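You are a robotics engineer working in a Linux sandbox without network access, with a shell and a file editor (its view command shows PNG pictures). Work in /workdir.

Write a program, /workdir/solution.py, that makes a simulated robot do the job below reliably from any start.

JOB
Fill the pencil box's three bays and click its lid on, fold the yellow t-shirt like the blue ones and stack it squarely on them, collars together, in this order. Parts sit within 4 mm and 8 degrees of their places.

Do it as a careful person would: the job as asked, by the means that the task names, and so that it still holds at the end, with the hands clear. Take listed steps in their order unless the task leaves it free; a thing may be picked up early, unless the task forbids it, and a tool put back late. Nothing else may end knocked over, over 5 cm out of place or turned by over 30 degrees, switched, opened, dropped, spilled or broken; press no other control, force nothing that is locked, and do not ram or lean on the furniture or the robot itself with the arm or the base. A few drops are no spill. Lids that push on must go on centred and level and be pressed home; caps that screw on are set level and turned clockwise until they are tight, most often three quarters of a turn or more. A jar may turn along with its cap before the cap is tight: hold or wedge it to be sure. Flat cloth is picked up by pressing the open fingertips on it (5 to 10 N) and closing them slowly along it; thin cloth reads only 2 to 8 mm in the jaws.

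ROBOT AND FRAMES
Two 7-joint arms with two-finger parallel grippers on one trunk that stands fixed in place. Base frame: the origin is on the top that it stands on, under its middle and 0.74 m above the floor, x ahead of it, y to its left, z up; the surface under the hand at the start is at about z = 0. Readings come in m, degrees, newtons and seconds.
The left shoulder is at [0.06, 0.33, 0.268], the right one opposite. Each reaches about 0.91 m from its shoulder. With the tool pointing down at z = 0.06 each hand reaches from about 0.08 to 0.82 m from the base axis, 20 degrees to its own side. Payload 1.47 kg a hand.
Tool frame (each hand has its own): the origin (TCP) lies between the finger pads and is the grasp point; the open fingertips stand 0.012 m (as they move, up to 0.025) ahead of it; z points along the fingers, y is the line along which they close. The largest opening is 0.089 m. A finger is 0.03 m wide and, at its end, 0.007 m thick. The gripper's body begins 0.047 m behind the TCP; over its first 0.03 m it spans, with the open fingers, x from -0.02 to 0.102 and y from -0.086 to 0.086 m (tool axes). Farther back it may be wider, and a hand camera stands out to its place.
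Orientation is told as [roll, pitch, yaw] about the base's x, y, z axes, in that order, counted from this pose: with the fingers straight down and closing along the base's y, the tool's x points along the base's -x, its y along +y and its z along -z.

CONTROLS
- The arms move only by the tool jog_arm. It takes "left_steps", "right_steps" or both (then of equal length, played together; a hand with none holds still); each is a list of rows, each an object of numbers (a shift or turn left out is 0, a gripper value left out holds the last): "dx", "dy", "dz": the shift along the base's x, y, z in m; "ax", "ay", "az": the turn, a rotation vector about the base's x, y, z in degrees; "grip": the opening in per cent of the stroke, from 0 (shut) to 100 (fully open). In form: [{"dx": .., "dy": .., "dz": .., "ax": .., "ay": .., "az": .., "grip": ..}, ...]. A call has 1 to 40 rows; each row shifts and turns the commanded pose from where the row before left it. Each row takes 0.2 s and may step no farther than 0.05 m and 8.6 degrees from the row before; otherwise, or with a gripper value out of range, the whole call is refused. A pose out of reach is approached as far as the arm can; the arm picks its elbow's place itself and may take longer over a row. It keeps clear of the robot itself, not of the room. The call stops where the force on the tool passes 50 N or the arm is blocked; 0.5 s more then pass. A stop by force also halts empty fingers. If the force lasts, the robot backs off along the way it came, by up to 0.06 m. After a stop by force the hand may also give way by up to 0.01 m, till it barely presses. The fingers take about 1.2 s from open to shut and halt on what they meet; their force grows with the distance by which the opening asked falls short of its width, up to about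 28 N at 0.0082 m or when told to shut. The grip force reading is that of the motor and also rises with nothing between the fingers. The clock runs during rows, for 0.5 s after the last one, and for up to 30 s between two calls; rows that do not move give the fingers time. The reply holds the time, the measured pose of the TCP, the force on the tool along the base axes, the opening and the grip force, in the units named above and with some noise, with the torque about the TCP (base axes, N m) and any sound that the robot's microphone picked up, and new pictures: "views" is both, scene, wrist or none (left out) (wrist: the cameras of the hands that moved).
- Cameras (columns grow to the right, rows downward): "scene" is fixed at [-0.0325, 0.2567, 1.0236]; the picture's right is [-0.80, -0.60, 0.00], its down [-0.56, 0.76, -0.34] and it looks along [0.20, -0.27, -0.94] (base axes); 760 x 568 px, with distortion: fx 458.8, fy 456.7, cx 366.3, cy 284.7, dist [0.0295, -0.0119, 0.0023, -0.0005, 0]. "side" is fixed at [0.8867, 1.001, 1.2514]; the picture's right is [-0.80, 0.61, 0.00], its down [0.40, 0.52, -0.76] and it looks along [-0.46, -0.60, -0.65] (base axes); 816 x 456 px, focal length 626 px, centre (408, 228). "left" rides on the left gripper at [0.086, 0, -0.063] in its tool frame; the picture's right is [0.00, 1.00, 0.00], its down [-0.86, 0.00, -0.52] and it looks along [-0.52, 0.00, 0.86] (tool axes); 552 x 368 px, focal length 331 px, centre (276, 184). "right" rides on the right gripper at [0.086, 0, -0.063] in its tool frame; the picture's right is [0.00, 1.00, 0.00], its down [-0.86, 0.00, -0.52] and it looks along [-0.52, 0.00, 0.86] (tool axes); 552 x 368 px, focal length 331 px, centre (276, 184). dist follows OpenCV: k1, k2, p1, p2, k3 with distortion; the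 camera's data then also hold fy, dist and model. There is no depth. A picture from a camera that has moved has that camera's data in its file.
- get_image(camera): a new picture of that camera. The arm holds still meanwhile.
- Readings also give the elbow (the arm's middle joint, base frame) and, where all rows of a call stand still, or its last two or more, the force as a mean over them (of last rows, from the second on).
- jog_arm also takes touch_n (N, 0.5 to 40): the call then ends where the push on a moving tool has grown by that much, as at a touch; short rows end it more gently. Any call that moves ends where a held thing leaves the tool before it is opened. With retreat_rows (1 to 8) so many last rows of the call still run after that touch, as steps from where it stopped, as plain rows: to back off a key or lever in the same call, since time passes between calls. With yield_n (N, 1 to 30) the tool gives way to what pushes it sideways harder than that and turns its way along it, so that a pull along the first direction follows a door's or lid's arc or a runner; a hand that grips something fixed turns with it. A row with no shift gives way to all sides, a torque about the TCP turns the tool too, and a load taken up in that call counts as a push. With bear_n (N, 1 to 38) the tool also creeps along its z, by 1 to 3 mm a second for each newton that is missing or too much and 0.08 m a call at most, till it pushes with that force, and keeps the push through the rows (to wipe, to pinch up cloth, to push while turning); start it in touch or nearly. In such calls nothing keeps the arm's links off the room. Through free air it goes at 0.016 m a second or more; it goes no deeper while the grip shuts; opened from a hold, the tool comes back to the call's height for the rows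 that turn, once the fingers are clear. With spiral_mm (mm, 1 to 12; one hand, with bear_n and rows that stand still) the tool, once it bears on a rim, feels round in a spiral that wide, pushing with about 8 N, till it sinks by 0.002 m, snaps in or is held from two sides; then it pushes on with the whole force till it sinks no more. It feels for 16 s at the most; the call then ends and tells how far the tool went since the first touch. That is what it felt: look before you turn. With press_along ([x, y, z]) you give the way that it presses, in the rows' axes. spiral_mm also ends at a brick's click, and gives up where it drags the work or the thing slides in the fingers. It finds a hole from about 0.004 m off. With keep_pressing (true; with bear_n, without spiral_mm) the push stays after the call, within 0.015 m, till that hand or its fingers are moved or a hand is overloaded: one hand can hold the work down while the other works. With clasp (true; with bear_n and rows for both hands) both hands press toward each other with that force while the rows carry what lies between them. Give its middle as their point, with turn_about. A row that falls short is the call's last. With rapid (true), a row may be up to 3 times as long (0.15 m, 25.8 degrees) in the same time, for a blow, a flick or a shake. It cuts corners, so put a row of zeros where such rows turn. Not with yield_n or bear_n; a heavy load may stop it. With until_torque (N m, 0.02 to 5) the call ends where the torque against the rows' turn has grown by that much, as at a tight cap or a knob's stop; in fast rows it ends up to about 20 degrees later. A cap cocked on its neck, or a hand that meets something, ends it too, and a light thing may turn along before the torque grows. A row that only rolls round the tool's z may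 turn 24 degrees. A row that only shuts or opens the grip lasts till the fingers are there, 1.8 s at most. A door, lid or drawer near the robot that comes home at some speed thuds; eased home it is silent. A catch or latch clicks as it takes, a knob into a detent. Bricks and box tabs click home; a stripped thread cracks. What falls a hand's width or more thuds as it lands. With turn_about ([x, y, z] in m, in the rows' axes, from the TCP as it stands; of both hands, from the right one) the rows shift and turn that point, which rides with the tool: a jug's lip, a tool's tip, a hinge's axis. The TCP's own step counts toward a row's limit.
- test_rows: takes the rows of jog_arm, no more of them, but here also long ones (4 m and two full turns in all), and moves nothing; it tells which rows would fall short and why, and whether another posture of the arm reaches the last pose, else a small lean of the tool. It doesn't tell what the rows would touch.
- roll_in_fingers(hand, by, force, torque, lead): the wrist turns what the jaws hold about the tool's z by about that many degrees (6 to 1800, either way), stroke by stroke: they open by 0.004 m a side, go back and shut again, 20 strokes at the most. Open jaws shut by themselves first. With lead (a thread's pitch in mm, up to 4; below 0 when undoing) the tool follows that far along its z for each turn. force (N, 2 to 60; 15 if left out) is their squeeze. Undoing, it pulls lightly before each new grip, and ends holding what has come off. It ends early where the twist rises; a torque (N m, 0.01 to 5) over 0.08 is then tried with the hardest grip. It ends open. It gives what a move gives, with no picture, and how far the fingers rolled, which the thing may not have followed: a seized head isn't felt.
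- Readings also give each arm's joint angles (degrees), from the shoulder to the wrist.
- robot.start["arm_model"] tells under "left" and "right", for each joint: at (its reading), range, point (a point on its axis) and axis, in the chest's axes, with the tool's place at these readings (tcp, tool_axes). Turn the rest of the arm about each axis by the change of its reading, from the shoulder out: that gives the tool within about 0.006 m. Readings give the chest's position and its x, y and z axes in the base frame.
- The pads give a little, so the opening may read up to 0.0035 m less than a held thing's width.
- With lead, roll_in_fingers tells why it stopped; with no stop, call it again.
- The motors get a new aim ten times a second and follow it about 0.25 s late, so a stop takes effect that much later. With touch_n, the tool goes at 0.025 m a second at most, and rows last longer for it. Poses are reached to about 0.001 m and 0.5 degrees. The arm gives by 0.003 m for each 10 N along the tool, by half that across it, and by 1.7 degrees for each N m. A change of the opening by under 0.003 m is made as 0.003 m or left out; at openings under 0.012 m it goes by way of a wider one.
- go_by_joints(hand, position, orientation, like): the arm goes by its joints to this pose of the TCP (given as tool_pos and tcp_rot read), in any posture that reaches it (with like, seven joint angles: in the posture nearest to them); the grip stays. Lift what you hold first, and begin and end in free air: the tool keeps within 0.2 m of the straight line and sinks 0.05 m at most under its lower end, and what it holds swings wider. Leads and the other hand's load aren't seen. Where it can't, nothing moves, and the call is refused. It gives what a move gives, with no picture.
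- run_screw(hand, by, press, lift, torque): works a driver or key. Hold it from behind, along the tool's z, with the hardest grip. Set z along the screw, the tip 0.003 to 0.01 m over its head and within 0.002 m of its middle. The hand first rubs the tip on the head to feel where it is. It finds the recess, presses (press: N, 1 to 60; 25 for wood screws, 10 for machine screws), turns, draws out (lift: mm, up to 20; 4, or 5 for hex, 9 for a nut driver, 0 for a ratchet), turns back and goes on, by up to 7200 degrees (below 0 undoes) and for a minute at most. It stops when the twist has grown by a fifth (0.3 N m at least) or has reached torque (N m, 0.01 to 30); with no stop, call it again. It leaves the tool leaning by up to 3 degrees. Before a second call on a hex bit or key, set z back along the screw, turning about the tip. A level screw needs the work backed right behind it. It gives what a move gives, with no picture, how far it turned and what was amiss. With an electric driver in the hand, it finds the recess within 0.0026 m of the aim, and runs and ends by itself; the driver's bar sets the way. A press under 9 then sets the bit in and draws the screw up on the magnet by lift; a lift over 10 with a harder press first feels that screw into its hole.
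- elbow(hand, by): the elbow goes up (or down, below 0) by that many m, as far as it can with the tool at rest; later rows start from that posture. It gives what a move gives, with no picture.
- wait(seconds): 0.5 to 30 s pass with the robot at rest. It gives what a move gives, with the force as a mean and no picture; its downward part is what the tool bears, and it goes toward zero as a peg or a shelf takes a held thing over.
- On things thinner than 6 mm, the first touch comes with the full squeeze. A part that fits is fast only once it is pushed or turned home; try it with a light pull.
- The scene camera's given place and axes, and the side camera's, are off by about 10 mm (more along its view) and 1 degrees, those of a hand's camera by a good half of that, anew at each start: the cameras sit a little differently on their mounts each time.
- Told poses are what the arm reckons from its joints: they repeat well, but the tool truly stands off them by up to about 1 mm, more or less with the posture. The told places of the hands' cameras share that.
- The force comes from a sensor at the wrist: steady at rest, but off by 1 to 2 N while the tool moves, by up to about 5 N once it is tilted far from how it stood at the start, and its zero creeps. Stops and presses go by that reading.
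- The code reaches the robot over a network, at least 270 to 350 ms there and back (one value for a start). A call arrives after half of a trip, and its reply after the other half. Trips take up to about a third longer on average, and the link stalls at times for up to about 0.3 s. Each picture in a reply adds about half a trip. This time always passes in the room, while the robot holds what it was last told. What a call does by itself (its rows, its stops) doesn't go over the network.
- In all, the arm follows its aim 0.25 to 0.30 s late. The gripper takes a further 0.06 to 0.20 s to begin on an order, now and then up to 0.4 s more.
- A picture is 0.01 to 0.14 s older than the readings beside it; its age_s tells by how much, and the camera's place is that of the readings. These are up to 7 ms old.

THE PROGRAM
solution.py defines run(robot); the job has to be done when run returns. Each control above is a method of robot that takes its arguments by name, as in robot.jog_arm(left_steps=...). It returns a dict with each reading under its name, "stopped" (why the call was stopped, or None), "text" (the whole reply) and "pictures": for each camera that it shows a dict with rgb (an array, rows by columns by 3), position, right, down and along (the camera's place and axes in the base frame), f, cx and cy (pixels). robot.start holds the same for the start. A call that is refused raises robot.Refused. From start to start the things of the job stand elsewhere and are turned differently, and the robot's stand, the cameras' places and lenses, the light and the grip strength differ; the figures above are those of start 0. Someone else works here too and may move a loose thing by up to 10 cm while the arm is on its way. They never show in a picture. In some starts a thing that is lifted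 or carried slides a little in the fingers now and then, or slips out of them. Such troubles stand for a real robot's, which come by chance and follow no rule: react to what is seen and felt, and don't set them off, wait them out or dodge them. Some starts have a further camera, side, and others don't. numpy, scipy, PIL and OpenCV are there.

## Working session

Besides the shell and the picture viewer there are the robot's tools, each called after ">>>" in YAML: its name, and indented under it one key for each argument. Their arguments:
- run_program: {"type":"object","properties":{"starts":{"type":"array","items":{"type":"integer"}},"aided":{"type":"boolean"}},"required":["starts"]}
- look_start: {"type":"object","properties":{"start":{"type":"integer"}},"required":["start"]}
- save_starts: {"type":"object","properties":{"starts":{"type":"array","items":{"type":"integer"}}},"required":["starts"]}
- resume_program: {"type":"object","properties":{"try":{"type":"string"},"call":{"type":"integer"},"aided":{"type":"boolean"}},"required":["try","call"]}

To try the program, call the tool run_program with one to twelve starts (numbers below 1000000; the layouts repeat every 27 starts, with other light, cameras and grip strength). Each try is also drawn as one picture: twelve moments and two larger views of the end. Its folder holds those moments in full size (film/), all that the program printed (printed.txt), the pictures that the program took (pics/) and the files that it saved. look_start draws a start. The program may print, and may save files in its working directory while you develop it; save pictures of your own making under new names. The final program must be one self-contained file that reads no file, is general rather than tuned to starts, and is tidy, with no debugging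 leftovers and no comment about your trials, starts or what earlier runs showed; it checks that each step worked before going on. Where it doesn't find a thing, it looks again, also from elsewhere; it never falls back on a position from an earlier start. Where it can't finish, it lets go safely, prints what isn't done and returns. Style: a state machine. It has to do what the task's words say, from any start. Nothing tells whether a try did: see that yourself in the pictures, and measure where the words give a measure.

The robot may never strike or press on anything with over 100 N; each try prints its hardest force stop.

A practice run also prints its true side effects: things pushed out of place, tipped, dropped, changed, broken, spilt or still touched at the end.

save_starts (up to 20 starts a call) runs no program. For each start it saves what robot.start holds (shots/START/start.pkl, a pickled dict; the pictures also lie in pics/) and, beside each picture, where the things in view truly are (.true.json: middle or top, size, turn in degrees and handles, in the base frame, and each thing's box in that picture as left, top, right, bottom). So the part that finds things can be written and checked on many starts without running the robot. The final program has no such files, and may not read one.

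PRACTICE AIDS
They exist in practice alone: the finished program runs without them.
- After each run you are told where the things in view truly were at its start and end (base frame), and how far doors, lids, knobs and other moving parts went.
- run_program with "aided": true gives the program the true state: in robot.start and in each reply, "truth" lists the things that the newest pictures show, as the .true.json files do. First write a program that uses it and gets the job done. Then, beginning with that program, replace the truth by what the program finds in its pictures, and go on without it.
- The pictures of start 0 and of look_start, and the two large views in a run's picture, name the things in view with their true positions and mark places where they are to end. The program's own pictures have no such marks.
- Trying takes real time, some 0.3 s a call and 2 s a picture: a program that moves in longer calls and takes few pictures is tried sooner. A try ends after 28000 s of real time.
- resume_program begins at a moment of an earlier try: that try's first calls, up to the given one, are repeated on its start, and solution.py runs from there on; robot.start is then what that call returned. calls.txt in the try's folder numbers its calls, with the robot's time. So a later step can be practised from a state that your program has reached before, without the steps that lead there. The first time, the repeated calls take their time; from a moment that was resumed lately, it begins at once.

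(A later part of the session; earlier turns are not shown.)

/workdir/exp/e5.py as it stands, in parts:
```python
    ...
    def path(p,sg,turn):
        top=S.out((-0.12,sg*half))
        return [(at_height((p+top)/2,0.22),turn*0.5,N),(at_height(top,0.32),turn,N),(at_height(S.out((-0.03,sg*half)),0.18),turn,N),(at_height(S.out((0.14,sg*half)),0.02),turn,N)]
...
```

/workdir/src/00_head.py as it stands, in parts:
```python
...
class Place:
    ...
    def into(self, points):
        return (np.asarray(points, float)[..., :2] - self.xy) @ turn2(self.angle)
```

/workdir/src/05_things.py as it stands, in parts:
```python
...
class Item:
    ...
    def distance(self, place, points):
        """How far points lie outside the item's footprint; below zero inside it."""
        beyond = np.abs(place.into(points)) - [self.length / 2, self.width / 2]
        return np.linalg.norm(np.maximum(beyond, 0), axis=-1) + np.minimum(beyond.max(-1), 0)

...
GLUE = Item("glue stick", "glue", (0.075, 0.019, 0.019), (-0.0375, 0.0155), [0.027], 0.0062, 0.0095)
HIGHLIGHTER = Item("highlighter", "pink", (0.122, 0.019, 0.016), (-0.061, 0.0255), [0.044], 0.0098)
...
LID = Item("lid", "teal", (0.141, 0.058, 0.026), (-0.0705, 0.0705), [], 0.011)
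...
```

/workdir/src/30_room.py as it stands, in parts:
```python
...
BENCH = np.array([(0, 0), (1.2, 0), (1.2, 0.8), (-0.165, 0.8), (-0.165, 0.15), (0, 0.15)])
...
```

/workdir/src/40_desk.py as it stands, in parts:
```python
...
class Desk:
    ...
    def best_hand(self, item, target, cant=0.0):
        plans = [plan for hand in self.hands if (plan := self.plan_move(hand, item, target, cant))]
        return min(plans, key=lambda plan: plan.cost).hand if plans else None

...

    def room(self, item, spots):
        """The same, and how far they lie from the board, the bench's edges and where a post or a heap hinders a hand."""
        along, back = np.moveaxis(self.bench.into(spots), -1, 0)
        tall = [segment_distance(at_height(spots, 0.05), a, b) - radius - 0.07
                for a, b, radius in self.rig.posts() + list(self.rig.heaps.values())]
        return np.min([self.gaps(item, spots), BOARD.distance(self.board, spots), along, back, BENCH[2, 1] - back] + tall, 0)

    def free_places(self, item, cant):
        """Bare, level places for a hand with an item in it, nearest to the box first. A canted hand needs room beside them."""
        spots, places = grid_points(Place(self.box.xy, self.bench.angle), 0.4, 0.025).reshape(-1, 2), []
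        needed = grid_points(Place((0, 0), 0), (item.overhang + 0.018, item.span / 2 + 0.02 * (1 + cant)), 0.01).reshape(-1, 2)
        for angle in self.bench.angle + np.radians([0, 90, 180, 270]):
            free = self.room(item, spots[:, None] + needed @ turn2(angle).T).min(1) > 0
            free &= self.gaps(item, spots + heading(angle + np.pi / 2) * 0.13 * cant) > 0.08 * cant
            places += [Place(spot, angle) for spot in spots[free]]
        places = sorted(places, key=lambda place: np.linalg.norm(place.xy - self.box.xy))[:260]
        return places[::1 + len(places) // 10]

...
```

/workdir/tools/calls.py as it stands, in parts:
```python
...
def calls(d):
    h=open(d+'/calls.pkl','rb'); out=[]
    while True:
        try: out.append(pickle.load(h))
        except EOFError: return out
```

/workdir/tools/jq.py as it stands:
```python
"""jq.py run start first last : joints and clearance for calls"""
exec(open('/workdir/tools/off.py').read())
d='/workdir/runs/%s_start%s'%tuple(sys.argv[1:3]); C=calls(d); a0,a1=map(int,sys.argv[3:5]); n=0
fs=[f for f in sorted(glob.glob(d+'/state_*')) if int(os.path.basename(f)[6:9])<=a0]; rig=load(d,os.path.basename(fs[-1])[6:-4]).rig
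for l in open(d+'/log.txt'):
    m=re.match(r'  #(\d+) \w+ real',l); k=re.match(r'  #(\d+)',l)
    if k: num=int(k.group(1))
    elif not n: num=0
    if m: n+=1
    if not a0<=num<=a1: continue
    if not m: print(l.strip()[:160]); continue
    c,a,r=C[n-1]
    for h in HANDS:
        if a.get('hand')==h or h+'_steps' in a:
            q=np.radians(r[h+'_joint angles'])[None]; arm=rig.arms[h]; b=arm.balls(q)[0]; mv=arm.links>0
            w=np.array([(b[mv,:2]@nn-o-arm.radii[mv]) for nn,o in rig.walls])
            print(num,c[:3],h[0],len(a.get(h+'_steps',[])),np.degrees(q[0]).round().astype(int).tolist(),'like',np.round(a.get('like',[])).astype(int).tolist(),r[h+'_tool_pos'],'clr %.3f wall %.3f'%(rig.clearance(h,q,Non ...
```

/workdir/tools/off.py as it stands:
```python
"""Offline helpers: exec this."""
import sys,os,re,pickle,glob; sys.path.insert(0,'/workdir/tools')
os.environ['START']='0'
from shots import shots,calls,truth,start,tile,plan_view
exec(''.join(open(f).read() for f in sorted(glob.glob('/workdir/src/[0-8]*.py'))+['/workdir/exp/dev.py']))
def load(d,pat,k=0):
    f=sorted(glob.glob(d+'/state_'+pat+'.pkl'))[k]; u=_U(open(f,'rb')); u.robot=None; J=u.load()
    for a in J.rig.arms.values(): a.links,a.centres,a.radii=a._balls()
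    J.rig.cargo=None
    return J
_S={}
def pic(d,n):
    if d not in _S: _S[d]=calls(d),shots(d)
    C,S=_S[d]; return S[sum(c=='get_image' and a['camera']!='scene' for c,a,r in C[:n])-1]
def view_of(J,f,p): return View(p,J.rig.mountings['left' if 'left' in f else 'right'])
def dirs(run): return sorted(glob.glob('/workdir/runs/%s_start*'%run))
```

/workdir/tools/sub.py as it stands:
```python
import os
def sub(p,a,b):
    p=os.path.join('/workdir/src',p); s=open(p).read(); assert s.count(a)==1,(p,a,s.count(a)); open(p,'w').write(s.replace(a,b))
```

View /workdir/view/a.png

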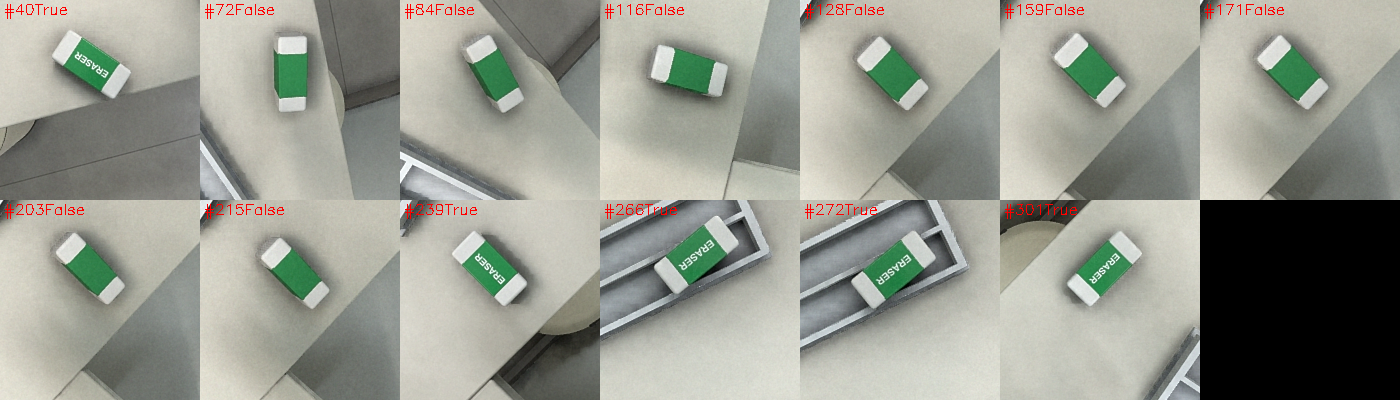

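```bash
cd /workdir && for s in 2042 2043; do echo == $s; grep -n "SETBACK fold_sides" runs/037_start$s/log.txt; n=$(grep -B3 "SETBACK fold_sides" runs/037_start$s/log.txt | grep -o "^  #[0-9]*" | tail -1 | tr -d ' #'); python3 tools/jq.py 037 $s $((n-17)) $((n+22)) | grep -v " l \|^SIDE" | cut -c1-190; done
```

```text
== 2042
366:SETBACK fold_sides a pose was out of reach
#288 go_by_joints was refused: it found no way there; nothing moved
#289 go_by_joints was refused: it found no way there; nothing moved
#291 go_by_joints was refused: it found no way there; nothing moved
#292 go_by_joints was refused: it found no way there; nothing moved
#293 go_by_joints was refused: it found no way there; nothing moved
#294 go_by_joints was refused: it found no way there; nothing moved
#296 go_by_joints was refused: it found no way there; nothing moved
#297 go_by_joints was refused: it found no way there; nothing moved
#298 go_by_joints was refused: it found no way there; nothing moved
#299 go_by_joints was refused: it found no way there; nothing moved
#301 go_by_joints was refused: it found no way there; nothing moved
#302 go_by_joints was refused: it found no way there; nothing moved
#303 go_by_joints was refused: it found no way there; nothing moved
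SETBACK fold_sides a pose was out of reach
306 jog r 1 [75, 22, 2, 112, -1, 47, 52] like [] [0.1859, 0.1906, 0.0947] clr 0.040 wall 0.151 (1, 3) sl 0.00 a pose was out of reach
STATE fold_sides 3 call 306 real 2785 t 564.3
307 jog r 14 [77, -54, 2, 163, 2, 71, 50] like [] [0.0979, -0.1137, 0.1989] clr 0.040 wall 0.040 (1, 9) sl 0.01 
PLANS [('l', 0.3, 0, [0, 9, 22, 33, 33, 33]), ('r', 0.2, 0, [0, 9, 22, 36, 36, 36])]
312 go_ r 0 [75, 22, 1, 111, 0, 47, 52] like [76, 22, 0, 112, 0, 47, 52] [0.1866, 0.1911, 0.0941] clr 0.040 wall 0.151 (1, 3) sl 0.00 
314 jog r 1 [75, 22, 1, 111, 0, 47, 52] like [] [0.1866, 0.1907, 0.094] clr 0.040 wall 0.151 (1, 3) sl 0.00 
315 jog r 4 [77, 29, -1, 113, 0, 37, 52] like [] [0.1864, 0.1911, 0.027] clr 0.037 wall 0.152 (1, 3) sl 0.00 
316 jog r 3 [77, 29, 0, 114, 0, 37, 52] like [] [0.1871, 0.1914, 0.0263] clr 0.038 wall 0.152 (1, 3) sl 0.00 
317 jog r 9 [44, 9, -10, 147, 66, 42, -48] like [] [0.3092, -0.0481, 0.0362] clr 0.036 wall 0.095 (1, 18) sl 0.00 
318 jog r 1 [44, 9, -10, 147, 66, 42, -48] like [] [0.3088, -0.0477, 0.0365] clr 0.036 wall 0.096 (1, 18) sl 0.00 
319 jog r 5 [38, -5, -15, 148, 47, 52, -36] like [] [0.3342, -0.0929, 0.1111] clr 0.048 wall 0.048 (1, 18) sl 0.00 
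STATE fold_sides 4 call 319 real 3202 t 601.1
320 go_ r 0 [53, -31, 20, 124, 10, 86, 5] like [52, -31, 20, 123, 10, 86, 5] [0.1171, -0.0043, 0.3497] clr 0.101 wall 0.143 (1, 3) sl 0.00 
STATE fold_half 1 call 323 real 3215 t 608.9
324 go_ r 0 [66, -32, -14, 126, 2, 58, -42] like [67, -32, -16, 126, 1, 58, -41] [0.3217, 0.0009, 0.4092] clr 0.085 wall 0.085 (1, 9) sl 0.00 
325 jog r 1 [65, -32, -14, 126, 2, 58, -42] like [] [0.3214, 0.001, 0.4091] clr 0.086 wall 0.086 (1, 9) sl 0.00 
HALF [0.402 0.073] 0.189
HALF [ 0.382 -0.079] 0.189
PLANS [('r', 0.7, 0, [12, 12, 20, 30, 18, 12]), ('l', 1.6, 0, [36, 36, 39, 45, 45, 47])]
== 2043
382:SETBACK fold_sides the right arm did not come into its posture
289 jog r 5 [142, 58, 2, 73, -3, 3, 28] like [] [-0.596, 0.1597, 0.1031] clr 0.035 wall 0.057 (1, 25) sl 0.11 
STATE smooth 2 call 289 real 2499 t 557.0
290 go_ r 0 [135, -29, 4, 124, 2, 85, 34] like [140, -29, 0, 124, 0, 85, 36] [-0.1931, -0.1178, 0.3496] clr 0.063 wall 0.116 (0, 6) sl 0.00 
SPREAD True [ 0.157 -0.158] area 0.144 True
FLAT True [ 0.436  0.051  0.433 -0.051]
STATE fold_sides 1 call 293 real 2513 t 565.9
PLANS [('l', 0.3, 0, [0, 9, 22, 36, 33, 33]), ('r', 7.3, 0, [0, 9, 9, 3, 17, 17])]
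297 go_ r 0 [68, -30, 55, 113, 9, 87, 49] like [69, -29, 55, 113, 9, 87, 49] [-0.1887, -0.0396, 0.3408] clr 0.028 wall 0.028 (1, 11) sl 0.00 
298 go_ r 0 [11, -30, 114, 94, 42, 75, 48] like [10, -29, 115, 95, 41, 74, 49] [-0.3955, 0.0157, 0.2455] clr 0.043 wall 0.043 (1, 11) sl 0.00 
299 jog r 7 [-4, -53, 111, 90, 43, 81, 82] like [] [-0.2704, 0.1141, 0.126] clr 0.031 wall 0.031 (1, 11) sl 0.06 
300 jog r 11 [-32, -64, 112, 76, 59, 77, 111] like [] [-0.1434, 0.2781, 0.0938] clr 0.040 wall 0.127 (1, 3) sl 0.11 
NOFOLLOW right 0.19
301 jog r 2 [-32, -64, 112, 76, 59, 77, 112] like [] [-0.1437, 0.2777, 0.0935] clr 0.040 wall 0.127 (1, 3) sl 0.11 
NOFOLLOW right 0.19
302 jog r 2 [-31, -64, 112, 77, 59, 77, 112] like [] [-0.1435, 0.2776, 0.0942] clr 0.042 wall 0.127 (1, 3) sl 0.11 
NOFOLLOW right 0.19
303 jog r 2 [-32, -64, 112, 76, 59, 77, 111] like [] [-0.1433, 0.2779, 0.0938] clr 0.041 wall 0.127 (1, 3) sl 0.11 
NOFOLLOW right 0.19
304 jog r 2 [-31, -64, 112, 77, 59, 77, 112] like [] [-0.1426, 0.2775, 0.0938] clr 0.042 wall 0.127 (1, 3) sl 0.11 
NOFOLLOW right 0.19
305 jog r 2 [-32, -64, 112, 76, 59, 77, 112] like [] [-0.144, 0.278, 0.0945] clr 0.041 wall 0.127 (1, 3) sl 0.11 
NOFOLLOW right 0.19
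306 jog r 2 [-32, -64, 112, 76, 59, 77, 112] like [] [-0.1434, 0.2779, 0.0937] clr 0.040 wall 0.127 (1, 3) sl 0.11 
NOFOLLOW right 0.19
SETBACK fold_sides the right arm did not come into its posture
307 jog r 1 [-32, -63, 111, 76, 58, 79, 112] like [] [-0.1437, 0.2778, 0.1101] clr 0.037 wall 0.127 (1, 3) sl 0.10 
STATE fold_sides 2 call 307 real 2552 t 592.5
308 jog r 4 [-24, -64, 113, 75, 67, 67, 119] like [] [-0.2638, 0.2855, 0.1116] clr 0.086 wall 0.109 (1, 11) sl 0.11 
309 go_ r 0 [-7, 1, 145, 125, 20, 92, 133] like [-14, 1, 152, 125, 20, 92, 133] [-0.2168, -0.1937, 0.2008] clr 0.045 wall 0.107 (1, 26) sl 0.00 
310 go_ r 0 [-2, 30, 166, 124, -7, 85, 146] like [-3, 29, 167, 124, -6, 85, 146] [-0.2499, -0.2167, 0.3496] clr 0.030 wall 0.030 (1, 20) sl 0.00 
PLANS [('l', 0.3, 0, [0, 9, 22, 36, 32, 32]), ('r', 7.8, -33, [0, 9, 9, 0, 17, 17])]
314 go_ r 0 [-6, 8, 156, 131, 14, 71, 71] like [-12, 8, 162, 131, 15, 71, 71] [-0.2751, -0.2009, 0.1886] clr 0.050 wall 0.050 (1, 20) sl 0.00 
315 go_ r 0 [-22, -60, 129, 66, 50, 55, -43] like [-22, -60, 129, 66, 50, 55, -43] [-0.4041, 0.2502, 0.1235] clr 0.079 wall 0.079 (1, 11) sl 0.10 
#316 go_by_joints was refused: it found no way there; nothing moved
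317 go_ r 0 [-29, -59, 125, 72, 50, 63, -38] like [-28, -59, 125, 72, 50, 64, -38] [-0.271, 0.2787, 0.1046] clr 0.070 wall 0.126 (1, 11) sl 0.09 
318 jog r 4 [-32, -62, 114, 77, 56, 76, -35] like [] [-0.1437, 0.2767, 0.0936] clr 0.034 wall 0.127 (1, 3) sl 0.10 
320 jog r 1 [-32, -62, 114, 77, 56, 76, -35] like [] [-0.1433, 0.2769, 0.0936] clr 0.034 wall 0.127 (1, 3) sl 0.10 
321 jog r 4 [-33, -67, 118, 78, 60, 69, -36] like [] [-0.1434, 0.2772, 0.0276] clr 0.051 wall 0.127 (1, 3) sl 0.13 
322 jog r 3 [-33, -67, 118, 78, 60, 69, -36] like [] [-0.1435, 0.2781, 0.0272] clr 0.051 wall 0.127 (1, 3) sl 0.13 
323 jog r 10 [0, -48, 116, 115, 75, 60, -41] like [] [-0.2715, 0.086, 0.0419] clr 0.034 wall 0.034 (1, 7) sl 0.04 
324 jog r 1 [0, -48, 116, 116, 75, 61, -41] like [] [-0.2711, 0.0861, 0.0418] clr 0.035 wall 0.035 (1, 7) sl 0.04 
325 jog r 5 [12, -38, 104, 119, 65, 62, -33] like [] [-0.2807, 0.0592, 0.1192] clr 0.028 wall 0.028 (1, 7) sl 0.00 
STATE fold_sides 3 call 325 real 3027 t 633.3
326 go_ r 0 [8, -36, 120, 110, 65, 60, -34] like [8, -36, 120, 110, 65, 59, -34] [-0.3957, 0.0129, 0.1185] clr 0.029 wall 0.029 (1, 11) sl 0.00 
327 go_ r 0 [-3, 27, 164, 146, -8, 60, 23] like [-6, 26, 167, 146, -6, 60, 21] [-0.2499, -0.2172, 0.1999] clr 0.025 wall 0.025 (1, 25) sl 0.00 
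```

```bash
cd /workdir; python3 tools/jq.py 037 2042 283 313 | grep -v " r \|^SIDE" | cut -c1-190
```

```text
#283 go_by_joints was refused: it found no way there; nothing moved
#284 go_by_joints was refused: it found no way there; nothing moved
285 jog l 2 [-58, 17, 71, 116, -14, 66, -100] like [] [0.5126, 0.2639, 0.1806] clr 0.208 wall 0.215 (0, 20) sl 0.00 
#286 go_by_joints was refused: it found no way there; nothing moved
#287 go_by_joints was refused: it found no way there; nothing moved
#288 go_by_joints was refused: it found no way there; nothing moved
#289 go_by_joints was refused: it found no way there; nothing moved
290 jog l 2 [-56, 20, 69, 118, -17, 65, -102] like [] [0.5072, 0.2575, 0.1563] clr 0.183 wall 0.221 (0, 20) sl 0.00 
#291 go_by_joints was refused: it found no way there; nothing moved
#292 go_by_joints was refused: it found no way there; nothing moved
#293 go_by_joints was refused: it found no way there; nothing moved
#294 go_by_joints was refused: it found no way there; nothing moved
295 jog l 2 [-56, 25, 71, 119, -23, 64, -101] like [] [0.4999, 0.2528, 0.1341] clr 0.160 wall 0.229 (0, 20) sl 0.00 
#296 go_by_joints was refused: it found no way there; nothing moved
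#297 go_by_joints was refused: it found no way there; nothing moved
#298 go_by_joints was refused: it found no way there; nothing moved
#299 go_by_joints was refused: it found no way there; nothing moved
300 jog l 2 [-56, 31, 72, 121, -30, 64, -99] like [] [0.4907, 0.2474, 0.1105] clr 0.136 wall 0.229 (0, 17) sl 0.00 
#301 go_by_joints was refused: it found no way there; nothing moved
#302 go_by_joints was refused: it found no way there; nothing moved
#303 go_by_joints was refused: it found no way there; nothing moved
304 jog l 2 [-57, 45, 77, 120, -43, 71, -93] like [] [0.4779, 0.2419, 0.0855] clr 0.109 wall 0.225 (0, 17) sl 0.02 
305 jog l 3 [-56, 50, 85, 118, -43, 86, -91] like [] [0.4442, 0.2294, 0.1155] clr 0.133 wall 0.214 (0, 11) sl 0.04 a pose was out of reach
SETBACK fold_sides a pose was out of reach
STATE fold_sides 3 call 306 real 2785 t 564.3
308 go_ l 0 [-36, 12, 67, 68, 16, 106, -85] like [-37, 13, 69, 69, 16, 106, -85] [0.4437, 0.0751, 0.5027] clr 0.134 wall 0.205 (1, 25) sl 0.00 
309 jog l 1 [-36, 12, 67, 68, 16, 106, -85] like [] [0.4434, 0.0751, 0.5014] clr 0.136 wall 0.205 (1, 25) sl 0.00 
PLANS [('l', 0.3, 0, [0, 9, 22, 33, 33, 33]), ('r', 0.2, 0, [0, 9, 22, 36, 36, 36])]
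311 go_ l 0 [17, -6, 22, 103, 2, 83, -88] like [18, -6, 21, 103, 2, 83, -88] [0.405, 0.041, 0.3498] clr 0.199 wall 0.199 (1, 25) sl 0.00 
313 go_ l 0 [2, 6, 7, 134, -1, 40, 34] like [9, 6, 0, 134, 0, 40, 34] [0.4909, 0.2598, 0.094] clr 0.125 wall 0.218 (0, 22) sl 0.00 
```

```bash
cd /workdir && python3 tools/jq.py 037 2042 270 284 | grep -v "^SIDE" | cut -c1-190; python3 - <<'EOF'
exec(open('/workdir/tools/off.py').read())
d='/workdir/runs/037_start2042'
for c,a,r in calls(d):
    if 'out of reach' in (r.get('stopped') or ''): print(a); print(r['text'][:700])
EOF
grep -n "^ *\(27[6-9]\|28[0-4]\)" runs/037_start2042/calls.txt | cut -c1-330
```

```text
PLANS [('l', 0.2, 0, [0, 9, 22, 32, 32, 32]), ('r', 0.2, 0, [0, 9, 22, 36, 36, 36])]
271 go_ l 0 [-100, 20, 112, 102, -18, 85, -71] like [-104, 17, 114, 103, -15, 85, -73] [0.5101, 0.3304, 0.3499] clr 0.192 wall 0.192 (0, 25) sl 0.00 
272 go_ r 0 [47, -24, 20, 99, 1, 105, 57] like [47, -23, 20, 98, 1, 106, 57] [0.1648, -0.0266, 0.4639] clr 0.114 wall 0.142 (1, 3) sl 0.00 
273 go_ r 0 [75, 22, 2, 112, -1, 47, 53] like [76, 22, 0, 112, 0, 46, 52] [0.1858, 0.1907, 0.0949] clr 0.040 wall 0.151 (1, 3) sl 0.00 
#274 go_by_joints was refused: it found no way there; nothing moved
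#275 go_by_joints was refused: it found no way there; nothing moved
276 go_ l 0 [-72, 16, 83, 110, -14, 74, -90] like [-72, 16, 84, 110, -14, 74, -90] [0.5199, 0.2838, 0.2401] clr 0.201 wall 0.201 (0, 20) sl 0.00 
#277 go_by_joints was refused: it found no way there; nothing moved
#278 go_by_joints was refused: it found no way there; nothing moved
#279 go_by_joints was refused: it found no way there; nothing moved
280 go_ l 0 [-60, 14, 71, 114, -11, 69, -97] like [-62, 15, 73, 113, -12, 70, -97] [0.5165, 0.2721, 0.2052] clr 0.208 wall 0.208 (0, 20) sl 0.00 
#281 go_by_joints was refused: it found no way there; nothing moved
#282 go_by_joints was refused: it found no way there; nothing moved
#283 go_by_joints was refused: it found no way there; nothing moved
#284 go_by_joints was refused: it found no way there; nothing moved
{'left_steps': [{'dx': -0.015648694984873646, 'dy': -0.006686560378503792, 'dz': 0.013385171628403733, 'ax': 1.3170081779156595, 'ay': 3.4710294008578093, 'az': -2.101673981760466}, {'dx': -0.015954130857477433, 'dy': -0.005320647971477133, 'dz': 0.015075459854098361, 'ax': 1.3294966752412682, 'ay': 3.4011169085009825, 'az': -2.2625857996484298}, {'dx': -0.01654134073345359, 'dy': -0.004344208456344423, 'dz': 0.016443978463286407, 'ax': 1.3055837349142438, 'ay': 3.410547798551124, 'az': -2.433718923026496}]}
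time_s: 563.3
left_tool_pos: [0.4442, 0.2294, 0.1155]
left_tcp_rot: [17.4, 11.7, 40.4]
left_wrist_force: [0.5, -0.6, 0.2]
left_wrist_torque: [0.09, 0.05, -0.03]
left_gripper_width: 0.0887
left_grasp_force: 0.0
left_joint angles: [-56.2, 50.5, 84.7, 117.7, -43.2, 86.1, -91.0]
left_elbow: [0.2311, 0.4911, 0.451]
left hand out of reach, approached as far as the arm can: row 3 (row 3: the arm would meet the other arm; short by 0.021 m and 4.0 degrees)
right_tool_pos: [0.1859, 0.1906, 0.0947]
right_tcp_rot: [0.0, -0.1, -155.6]
right_wrist_force: [0.0, 0.4, -0.3]
right_wrist_torque: [-0.04, -0.01, 0.0]
right_gripper_width: 0.0265
right_grasp_force: 0.2
right_joint angles: [74.9, 21.8, 1.6, 111.6, 
{'right_steps': [{'dx': 0.0, 'dy': 0.0, 'dz': 0.015324396519954764, 'ax': 0.0, 'ay': 0.0, 'az': 0.0}]}
time_s: 564.3
left_tool_pos: [0.4441, 0.2294, 0.1153]
left_tcp_rot: [17.4, 11.7, 40.5]
left_wrist_force: [0.3, -0.7, 0.3]
left_wrist_torque: [0.1, 0.03, -0.03]
left_gripper_width: 0.0887
left_grasp_force: 0.1
left_joint angles: [-56.1, 50.5, 84.7, 117.7, -43.2, 86.1, -91.0]
left_elbow: [0.2311, 0.4911, 0.451]
right_tool_pos: [0.1859, 0.1906, 0.0947]
right_tcp_rot: [0.0, -0.1, -155.6]
right_wrist_force: [0.0, 0.4, -0.6]
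right_wrist_torque: [-0.05, 0.0, 0.0]
right_gripper_width: 0.0265
right_grasp_force: 0.1
right_joint angles: [74.9, 21.8, 1.6, 111.6, -0.7, 46.6, 52.4]
right_elbow: [0.1, -0.177, 0.5209]
right hand out of reach, approached as far as the arm can: row 1 (row 1: the arm would mee
276:276 551.3 s jog_arm
277:277 553.8 s jog_arm
278:278 556.4 s jog_arm
279:279 558.9 s jog_arm
280:280 561.5 s jog_arm
281:281 563.3 s jog_arm
282:282 564.3 s jog_arm
283:283 568.2 s jog_arm
284:284 570.5 s go_by_joints
```

```bash
cd /workdir && cat > /tmp/f1.py <<'EOF'
exec(open('/workdir/tools/off.py').read())
for d in dirs('037')[::1]:
    J=load(d,'*_fill',0); D=J.desk; rig=J.rig; rig.now={}
    for c in calls(d)[:30]: rig.now.update(c[2])
    out=[]
    for item,cant in ((GLUE,0),(HIGHLIGHTER,D.CANT),(LID,0)):
        P=D.free_places(item,cant); k=next((k for k,p in enumerate(P) if D.best_hand(item,p,cant)),None)
        if k is None: out.append('none of %d'%len(P)); continue
        a,b=D.bench.into(P[k].xy); out.append('%d: edge %.3f box %.2f;'%(k,min(a,b,BENCH[2,1]-b),np.linalg.norm(P[k].xy-D.box.xy)))
    print(d[-4:],*out,flush=True)
EOF
cp -r src /tmp/src_before; sed 's|/workdir/src/|/tmp/src_before/|' tools/off.py > /tmp/off_before.py; sed 's|/workdir/tools/off.py|/tmp/off_before.py|' /tmp/f1.py > /tmp/f0.py
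python3 - <<'EOF'
import sys; sys.path.insert(0,'/workdir/tools')
from sub import sub
sub('40_desk.py','''    def room(self, item, spots):
        """The same, and how far they lie from the board, the bench's edges and where a post or a heap hinders a hand."""
        along, back = np.moveaxis(self.bench.into(spots), -1, 0)
''','''    def to_edge(self, spots):
        along, back = np.moveaxis(self.bench.into(spots), -1, 0)
        return np.min([along, back, BENCH[2, 1] - back], 0)

    def room(self, item, spots):
        """The gaps round spots, and how far they lie from the board, the bench's edges and where a post or a heap hinders a hand."""
''')
sub('40_desk.py','BOARD.distance(self.board, spots), along, back, BENCH[2, 1] - back] + tall, 0)','BOARD.distance(self.board, spots), self.to_edge(spots)] + tall, 0)')
sub('40_desk.py','''"""Bare, level places for a hand with an item in it, nearest to the box first. A canted hand needs room beside them."""''','''"""Bare, level places for a hand with an item in it; a canted hand needs room beside them.

        Those near the box and well in from the bench's edges come first."""''')
sub('40_desk.py','''        places = sorted(places, key=lambda place: np.linalg.norm(place.xy - self.box.xy))[:260]
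        return places[::1 + len(places) // 10]''','''        places.sort(key=lambda place: np.linalg.norm(place.xy - self.box.xy) - 2 * min(self.to_edge(place.xy), 0.09))
        return places[:260:1 + min(len(places), 260) // 10]''')
EOF
(python3 /tmp/f0.py > /tmp/o1.txt 2>&1 & python3 /tmp/f1.py > /tmp/o2.txt 2>&1; wait); cat /tmp/o1.txt; echo; cat /tmp/o2.txt
```

```text
2025 0: edge 0.060 box 0.08; 0: edge 0.060 box 0.08; 0: edge 0.135 box 0.12;
2027 0: edge 0.154 box 0.08; 0: edge 0.102 box 0.13; 0: edge 0.052 box 0.18;
2028 0: edge 0.076 box 0.12; 0: edge 0.080 box 0.13; 0: edge 0.101 box 0.15;
2032 0: edge 0.036 box 0.08; 0: edge 0.057 box 0.12; 0: edge 0.057 box 0.12;
2037 0: edge 0.038 box 0.08; 0: edge 0.052 box 0.12; 0: edge 0.052 box 0.12;
2038 0: edge 0.126 box 0.11; 0: edge 0.051 box 0.18; 0: edge 0.051 box 0.18;
2042 0: edge 0.147 box 0.11; 0: edge 0.100 box 0.12; 0: edge 0.100 box 0.12;
2043 0: edge 0.052 box 0.12; 0: edge 0.052 box 0.12; 0: edge 0.052 box 0.13;
2046 0: edge 0.061 box 0.12; 0: edge 0.061 box 0.12; 0: edge 0.061 box 0.12;
2047 0: edge 0.051 box 0.08; 0: edge 0.051 box 0.09; 0: edge 0.126 box 0.12;
2048 0: edge 0.084 box 0.12; 0: edge 0.084 box 0.12; 0: edge 0.109 box 0.13;
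2051 0: edge 0.042 box 0.11; 0: edge 0.042 box 0.11; 0: edge 0.092 box 0.13;

2025 0: edge 0.135 box 0.12; 0: edge 0.135 box 0.12; 0: edge 0.135 box 0.12;
2027 0: edge 0.154 box 0.08; 0: edge 0.102 box 0.13; 0: edge 0.052 box 0.18;
2028 0: edge 0.101 box 0.13; 0: edge 0.080 box 0.13; 0: edge 0.101 box 0.15;
2032 0: edge 0.111 box 0.12; 1: edge 0.111 box 0.18; 0: edge 0.111 box 0.18;
2037 0: edge 0.077 box 0.14; 0: edge 0.052 box 0.12; 0: edge 0.052 box 0.12;
2038 0: edge 0.126 box 0.11; 0: edge 0.051 box 0.18; 0: edge 0.051 box 0.18;
2042 0: edge 0.147 box 0.11; 0: edge 0.100 box 0.12; 0: edge 0.100 box 0.12;
2043 0: edge 0.085 box 0.12; 1: edge 0.110 box 0.18; 0: edge 0.085 box 0.18;
2046 0: edge 0.094 box 0.12; 1: edge 0.144 box 0.16; 0: edge 0.094 box 0.12;
2047 0: edge 0.126 box 0.12; 1: edge 0.051 box 0.09; 0: edge 0.126 box 0.12;
2048 0: edge 0.109 box 0.13; 1: edge 0.084 box 0.12; 0: edge 0.109 box 0.13;
2051 0: edge 0.103 box 0.12; 0: edge 0.092 box 0.13; 0: edge 0.092 box 0.13;
```

```bash
cd /workdir && cat src/10_view.py src/30_room.py src/32_box.py
```

```text
# ---------------------------------------------------------------- pictures

# The hand camera in the tool frame: its place, and its right, down and along axes as columns.
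CAMERA_PLACE = np.array([0.087, 0.0, -0.0634])
CAMERA_AXES = np.array([[0.0, -0.855, -0.5187], [1.0, 0.0, 0.0], [0.0, -0.5187, 0.855]])

# Colours after white balance: least hue, greatest hue, least saturation.
COLOURS = {"pink": (300, 350, 0.25), "wood": (17, 35.5, 0.18), "shirt": (35.5, 52, 0.36), "glue": (42, 64, 0.42),
           "green": (110, 166, 0.2), "teal": (166, 206, 0.24), "blue": (210, 234, 0.42)}


def picture_margin(pixels, leeway=0):
    """How far pixels of a hand camera lie inside the picture and, with some leeway, away from the open fingers."""
    across, row = np.abs(pixels[..., 0] - 276), pixels[..., 1]
    fingers = np.maximum(np.maximum(105 - across, 235 - row), across - 175 - (row - 235))
    return np.minimum(np.minimum(276 - across, 184 - np.abs(row - 184)), fingers + leeway)


class View:
    """A picture and the camera that took it. mounting corrects the camera's told turn and place."""

    def __init__(self, picture, mounting=np.zeros(6)):
        self.picture, self.rgb = picture, picture["rgb"]
        told = np.array([picture["right"], picture["down"], picture["along"]], float).T
        self.axes = told @ turn3(mounting[:3])
        self.position = np.array(picture["position"]) + told @ mounting[3:]
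        self.focal = np.array([picture["f"], picture.get("fy", picture["f"])])
        self.centre = np.array([picture["cx"], picture["cy"]]) - 0.5
        self.lens = np.array(picture.get("dist", np.zeros(5)), float)

    @cached_property
    def balanced(self):
        """The picture scaled so that the table is white."""
        colours = self.rgb[::4, ::4].reshape(-1, 3) + 1.0
        colours = colours[(colours.min(1) > 0.72 * colours.max(1)) & (colours.max(1) < 250)]
        colours = np.vstack([colours, [128, 128, 128]])
        white = np.median(colours[colours.sum(1) >= np.median(colours.sum(1))], 0)
        return (cv2.GaussianBlur(self.rgb.astype(np.float32), (0, 0), 0.7) / white).astype(np.float32)

    @cached_property
    def gray(self):
        return self.balanced.mean(2)

    def mask(self, colour):
        hue, saturation, value = cv2.split(cv2.cvtColor(self.balanced, cv2.COLOR_RGB2HSV))
        low, high, least = COLOURS[colour]
        return ((hue > low) & (hue < high) & (saturation > least) & (saturation * value > 0.075)).astype(np.float32)

    def project(self, points):
        local = (np.asarray(points, float) - self.position) @ self.axes
        x, y = np.moveaxis(local[..., :2] / np.maximum(local[..., 2:], 1e-3), -1, 0)
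        k1, k2, p1, p2, k3 = self.lens
        r2 = np.minimum(x * x + y * y, 1.5)
        gain = 1 + r2 * (k1 + r2 * (k2 + r2 * k3)) + np.clip(2 * (p1 * y + p2 * x), -0.1, 0.1)
        return np.stack([x * gain + p2 * r2, y * gain + p1 * r2], -1) * self.focal + self.centre

    def rays(self, pixels):
        flat = ((np.asarray(pixels, float) - self.centre) / self.focal).reshape(-1, 1, 2)
        flat = cv2.undistortPoints(flat, np.eye(3), self.lens).reshape(np.shape(pixels))
        return at_height(flat, 1.0) @ self.axes.T

    def on_plane(self, pixels, z=0.0):
        rays = self.rays(pixels)
        return (self.position + rays * (z - self.position[2]) / np.minimum(rays[..., 2:], -1e-3))[..., :2]

    def sample(self, image, points):
        """The image's values at a 2-D array of points in the room; zero outside the picture."""
        pixels = np.clip(self.project(points), -9, 9999).astype(np.float32)
        return cv2.remap(image, pixels[..., 0], pixels[..., 1], cv2.INTER_LINEAR)

    def blobs(self, colour, z, near=None, within=0.0, step=0.002, gap=0.006):
        """Patches of a colour, as table points, biggest first; pieces closer than gap count as one."""
        points = grid_points(Place((0, 0), 0), 1.0, step) if near is None else grid_points(Place(near, 0), within, step)
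        mask = self.sample(self.mask(colour), at_height(points, z)) > 0.5
        mask = cv2.morphologyEx(mask.astype(np.uint8), cv2.MORPH_OPEN, disc(0.0012 / step))
        count, labels = cv2.connectedComponents(cv2.dilate(mask, disc(gap / 2 / step)))
        labels *= mask
        sizes = np.bincount(labels.ravel(), minlength=count)[1:]
        return [points[labels == k + 1] for k in np.argsort(-sizes)[:6]]


def disc(radius):
    return cv2.getStructuringElement(cv2.MORPH_ELLIPSE, (2 * max(int(round(radius)), 1) + 1,) * 2)


def grid_points(place, half, step):
    """A grid of table points round a place: x runs along the columns and y along the rows."""
    x, y = (np.arange(-round(h / step), round(h / step) + 1) * step for h in np.broadcast_to(half, 2))
    return place.out(np.stack(np.meshgrid(x, y), -1))


def extents(points, angle, trim=0.5):
    """The middle and the size of the points' bounds along an angle; trim per cent at each side don't count."""
    low, high = np.percentile(Place((0, 0), angle).into(points), [trim, 100 - trim], axis=0)
    return Place(turn2(angle) @ (low + high) / 2, angle), (high - low) / (1 - trim / 50)


def rectangle(points, trim=0.5):
    """The smallest rectangle round the points: its place, headed along its longer side, and its size."""
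    few = points[::1 + len(points) // 4000]
    angles = np.radians(np.arange(0, 90, 3.0))
    for spread in (3, 0):
        best = min(angles, key=lambda a: extents(few, a, trim)[1].prod())
        angles = best + np.radians(np.linspace(-spread, spread, 25))
    size = extents(points, best, trim)[1]
    return extents(points, best + np.pi / 2 * (size[1] > size[0]), trim)


# ---------------------------------------------------------------- the room

# The top of the bench, anticlockwise, in a frame at its front left corner. Walls run along its back and both ends.
BENCH = np.array([(0, 0), (1.2, 0), (1.2, 0.8), (-0.165, 0.8), (-0.165, 0.15), (0, 0.15)])


def walls_round(bench):
    along, back = heading(bench.angle), heading(bench.angle + np.pi / 2)
    return [(normal, normal @ bench.out(point)) for normal, point in ((along, BENCH[3]), (-back, BENCH[3]), (-along, (1.33, 0)))]


def heap_capsule(middle):
    return at_height(middle, 0.0), at_height(middle, 0.03), 0.085


def find_heap(view, otherwise):
    """The middle of the yellow shirt in a picture of the whole bench."""
    patches = view.blobs("shirt", 0.03, step=0.004)
    return patches[0].mean(0) if patches and len(patches[0]) > 250 else otherwise


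def outline_points(corners, spacing):
    """Points along a closed anticlockwise outline, and the outward normal at each."""
    points, normals = [], []
    for a, b in zip(corners, np.roll(corners, -1, 0)):
        count = max(int(np.linalg.norm(b - a) / spacing), 1)
        points.append(a + np.outer((np.arange(count) + 0.5) / count, b - a))
        normals.append(np.tile(turn2(-np.pi / 2) @ unit(b - a), (count, 1)))
    return np.concatenate(points), np.concatenate(normals)


def find_board(view, near=None):
    """The board of the school things, headed toward the robot: the wooden square that the lid lies by."""
    if near is None:
        lids = [points for points in view.blobs("teal", 0.02, step=0.004) if 150 < len(points) < 1200]
        if not lids:
            return None
        near = lids[0].mean(0)
    points = grid_points(Place(near, 0), 0.3, 0.002)
    wood = view.sample(view.mask("wood"), at_height(points, BOARD.height)) > 0.5
    wood = cv2.morphologyEx(wood.astype(np.uint8), cv2.MORPH_OPEN, disc(1))
    count, labels = cv2.connectedComponents(cv2.dilate(wood, disc(8)))
    if count < 2:
        return None
    points = points[labels * wood == 1 + np.argmax(np.bincount((labels * wood).ravel())[1:])]
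    place, size = rectangle(points, 0.2)
    if not (0.15 < size[0] < 0.2 and size[1] > 0.08):
        return None
    short = max(BOARD.length - size[1], 0) / 2 * np.sign(place.into(near)[1])
    middle = place.out((0, short))
    return Place(middle, angle_of(-middle) + wrap(place.angle - angle_of(-middle), np.pi / 2))


def find_bench(views, guess):
    """The place near the guess at which the bench's outline lies on steps from bright to dark."""
    step, search = 0.004, 30
    points, normals = outline_points(BENCH, 0.012)
    middle = (BENCH.min(0) + BENCH.max(0)) / 2
    half = np.round(np.ptp(BENCH, axis=0) / 2 / step + search + 4) * step
    inside, outside = (np.round((points + normals * s - middle + half) / step).astype(int) for s in (-0.005, 0.005))
    best = (-np.inf, guess)
    for angle in guess.angle + np.radians(np.arange(-10, 10.1, 0.5)):
        frame = Place(guess.out(middle), angle)
        grid = at_height(grid_points(frame, half, step), 0.0)
        score = np.zeros((2 * search + 1,) * 2)
        for view in views:
            gray = view.sample(view.gray, grid)
            gray = np.log(np.where(cv2.erode(gray, disc(1)) > 0, gray, np.nan))
            windows = np.lib.stride_tricks.sliding_window_view(gray, score.shape)
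            bright, dark = (windows[at[:, 1] - search, at[:, 0] - search] for at in (inside, outside))
            score += np.nansum(np.clip(bright - dark, -0.1, 0.2), 0)
        row, column = np.unravel_index(np.argmax(score), score.shape)
        if score.max() > best[0]:
            best = score.max(), Place(frame.out((np.array([column, row]) - search) * step - middle), angle)
    return best[1]


# ---------------------------------------------------------------- the pencil box, and the hand cameras' true mounting

# The outline of the right open finger as the hand camera sees it, in the tool frame.
FINGER = np.array([(0.0147, 0.051, 0.012), (0.0147, 0.045, 0.012), (-0.015, 0.045, 0.012), (-0.015, 0.045, -0.015)])
MOUNTING_SPREAD = np.array([0.007] * 3 + [0.005] * 3)


def bay_corners(bay):
    x0, y0, x1, y1 = bay
    return np.array([(x0, y0), (x1, y0), (x1, y1), (x0, y1)])


def box_edges(view, box):
    """The inner edges of the rims as pairs of pixels, each with its darker side on its left."""
    corners = view.project(at_height(box.out([bay_corners(bay) for bay in BAYS.values()]), RIM_HEIGHT))
    return np.stack([corners, np.roll(corners, -1, 1)], 2).reshape(-1, 2, 2)


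def finger_edges(mounting):
    camera = dict(zip(("right", "down", "along"), CAMERA_AXES.T), position=CAMERA_PLACE, f=330.8, cx=276, cy=184, rgb=None)
    corners = View(camera, mounting).project([FINGER, FINGER[::-1] * [1, -1, 1]])
    return np.stack([corners[:, :-1], corners[:, 1:]], 2).reshape(-1, 2, 2)


def edge_normals(edges):
    along = edges[:, 1] - edges[:, 0]
    return along @ [[0, 1], [-1, 0]] / np.linalg.norm(along, axis=1, keepdims=True)


def trace(view, edges, reach):
    """Where the picture steps from dark to bright within reach of the edges: edge numbers and pixels."""
    counts = (np.linalg.norm(edges[:, 1] - edges[:, 0], axis=1) / 3).astype(int) + 1
    which = np.repeat(np.arange(len(edges)), counts)
    share = np.concatenate([np.linspace(0.15, 0.85, count) for count in counts])[:, None]
    starts, normals = edges[which, 0] * (1 - share) + edges[which, 1] * share, edge_normals(edges)[which]
    offsets = np.arange(-reach - 2, reach + 2.01, 0.125)
    pixels = starts[:, None] + normals[:, None] * offsets[:, None]
    values = ndimage.map_coordinates(view.gray, [pixels[..., 1], pixels[..., 0]], order=1, cval=np.nan)
    slope = np.nan_to_num(ndimage.gaussian_filter1d(values, 5, axis=1, order=1))[:, 16:-16]
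    peak = slope.argmax(1)
    found = (slope.max(1) > 0.002) & (peak > 0) & (peak < slope.shape[1] - 1)
    return which[found], pixels[found, peak[found] + 16]


def off_edges(edges, which, pixels):
    return ((pixels - edges[which, 0]) * edge_normals(edges)[which]).sum(1)


def trace_box(view, box, reach):
    which, pixels = trace(view, box_edges(view, box), reach)
    seen = picture_margin(pixels) > -10
    return which[seen], pixels[seen]


def fit_box(view, box):
    """The box's place from its rims, starting at a rough one, and the share of each rim edge that fits."""
    for reach in (4, 2.5, 2):
        traced = trace_box(view, box, reach)
        if len(traced[0]) < 30:
            return box, np.zeros(12)
        fit = optimize.least_squares(lambda p: off_edges(box_edges(view, Place(p, p[2])), *traced), [*box.xy, box.angle],
                                     loss="cauchy", f_scale=0.6, x_scale=[0.001, 0.001, 0.01])
        box = Place(fit.x, fit.x[2])
    edges = box_edges(view, box)
    wanted = np.linalg.norm(edges[:, 1] - edges[:, 0], axis=1) / 3 + 0.5
    return box, np.bincount(traced[0][np.abs(fit.fun) < 1.3], minlength=12) / wanted


def find_box(view, near, within):
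    """The pencil box, found by the pattern of its bright rims; None if it doesn't show."""
    step = 0.0015
    points = grid_points(Place(near, 0), within + 0.08, step)
    gray = view.sample(view.gray, at_height(points, RIM_HEIGHT))
    gray = cv2.GaussianBlur(np.log(np.where(gray > 0, gray, 1) + 0.1), (0, 0), 0.7)
    lines = np.minimum(cv2.morphologyEx(gray, cv2.MORPH_TOPHAT, disc(3)), 0.3)
    patch = grid_points(Place((0, 0), 0), 0.08, step)
    inner = (slice(len(patch) // 2, -(len(patch) // 2)),) * 2
    spread = np.sqrt(cv2.blur(lines ** 2, patch.shape[:2]) - cv2.blur(lines, patch.shape[:2]) ** 2 + 1e-4)[inner]
    found = []
    for angle in np.radians(np.arange(0, 180, 3)):
        local = Place((0, 0), angle).into(patch)
        rims = (np.abs(local) < BOX_HALF).all(-1)
        for bay in BAYS.values():
            rims &= ~((local > bay[:2]) & (local < bay[2:])).all(-1)
        rims = cv2.GaussianBlur(rims.astype(np.float32), (0, 0), 0.9)
        match = cv2.matchTemplate(lines, (rims - rims.mean()) / rims.std() / rims.size, cv2.TM_CCORR) / spread
        found.append((match.max(), Place(points[inner].reshape(-1, 2)[match.argmax()], angle)))
    score, box = max(found, key=lambda entry: entry[0])
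    box, shares = max((fit_box(view, Place(box.xy, box.angle + turn)) for turn in (0, np.pi)), key=lambda f: f[1].sum())
    return box if score > 0.3 and np.median(shares) > 0.6 else None


def fit_fingers(views):
    """The mounting of a hand camera as far as its view of the open fingers tells it, and the fingers' traced edges."""
    mounting = np.zeros(6)
    for reach in (45, 20, 8, 3):
        traced = [np.concatenate(part) for part in zip(*(trace(view, finger_edges(mounting), reach) for view in views))]
        mounting = optimize.least_squares(lambda m: np.r_[off_edges(finger_edges(m), *traced), 8 * m / MOUNTING_SPREAD],
                                          mounting, loss="soft_l1", f_scale=reach / 6, x_scale=0.01).x
    return mounting, traced


def find_mounting(views, near):
    """How a hand camera truly sits, so that its fingers and the box near a point fit all its pictures.

    Gives the mounting and the number of pictures that agree with it."""
    mounting, fingers = fit_fingers(views)
    views = [View(view.picture, mounting) for view in views]
    seen = [(view, box) for view in views if (box := find_box(view, near, 0.05))]
    if not seen:
        return mounting, 0
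    rims = [(view.picture, trace_box(view, box, 2)) for view, box in seen]

    def rim_misses(p):
        return [off_edges(box_edges(View(picture, p[:6]), Place(p[6:], p[8])), *traced) for picture, traced in rims]

    def misses(p):
        return np.concatenate([off_edges(finger_edges(p[:6]), *fingers), *rim_misses(p), 3 * p[:6] / MOUNTING_SPREAD])

    fit = optimize.least_squares(misses, np.r_[mounting, seen[0][1].xy, seen[0][1].angle], loss="soft_l1", x_scale=0.01).x
    return fit[:6], sum(np.percentile(np.abs(miss), 80) < 2.5 for miss in rim_misses(fit))
```

```bash
cd /workdir && cat src/[0-8]*.py > /tmp/final.py && (python3 -m pyflakes /tmp/final.py 2>&1 | head); awk 'length>135' /tmp/final.py | wc -l; awk '{ if (length>m) m=length } END {print m, NR}' /tmp/final.py; python3 - <<'EOF'
import ast,re
s=open('/tmp/final.py').read(); t=ast.parse(s)
names=set()
for n in ast.walk(t):
    if isinstance(n,(ast.FunctionDef,ast.ClassDef)): names.add(n.name)
    if isinstance(n,ast.Name) and isinstance(n.ctx,ast.Store) and n.id.isupper(): names.add(n.id)
    if isinstance(n,ast.Attribute) and isinstance(n.ctx,ast.Store): names.add(n.attr)
print([n for n in names if len(re.findall(r'\b%s\b'%n,s))<2])
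EOF
```

```text
python3.13: No module named pyflakes
3
138 2334
['area', 'SHOULDER', 'NAPE', 'CUFF_LOW', 'ARMPIT']
```

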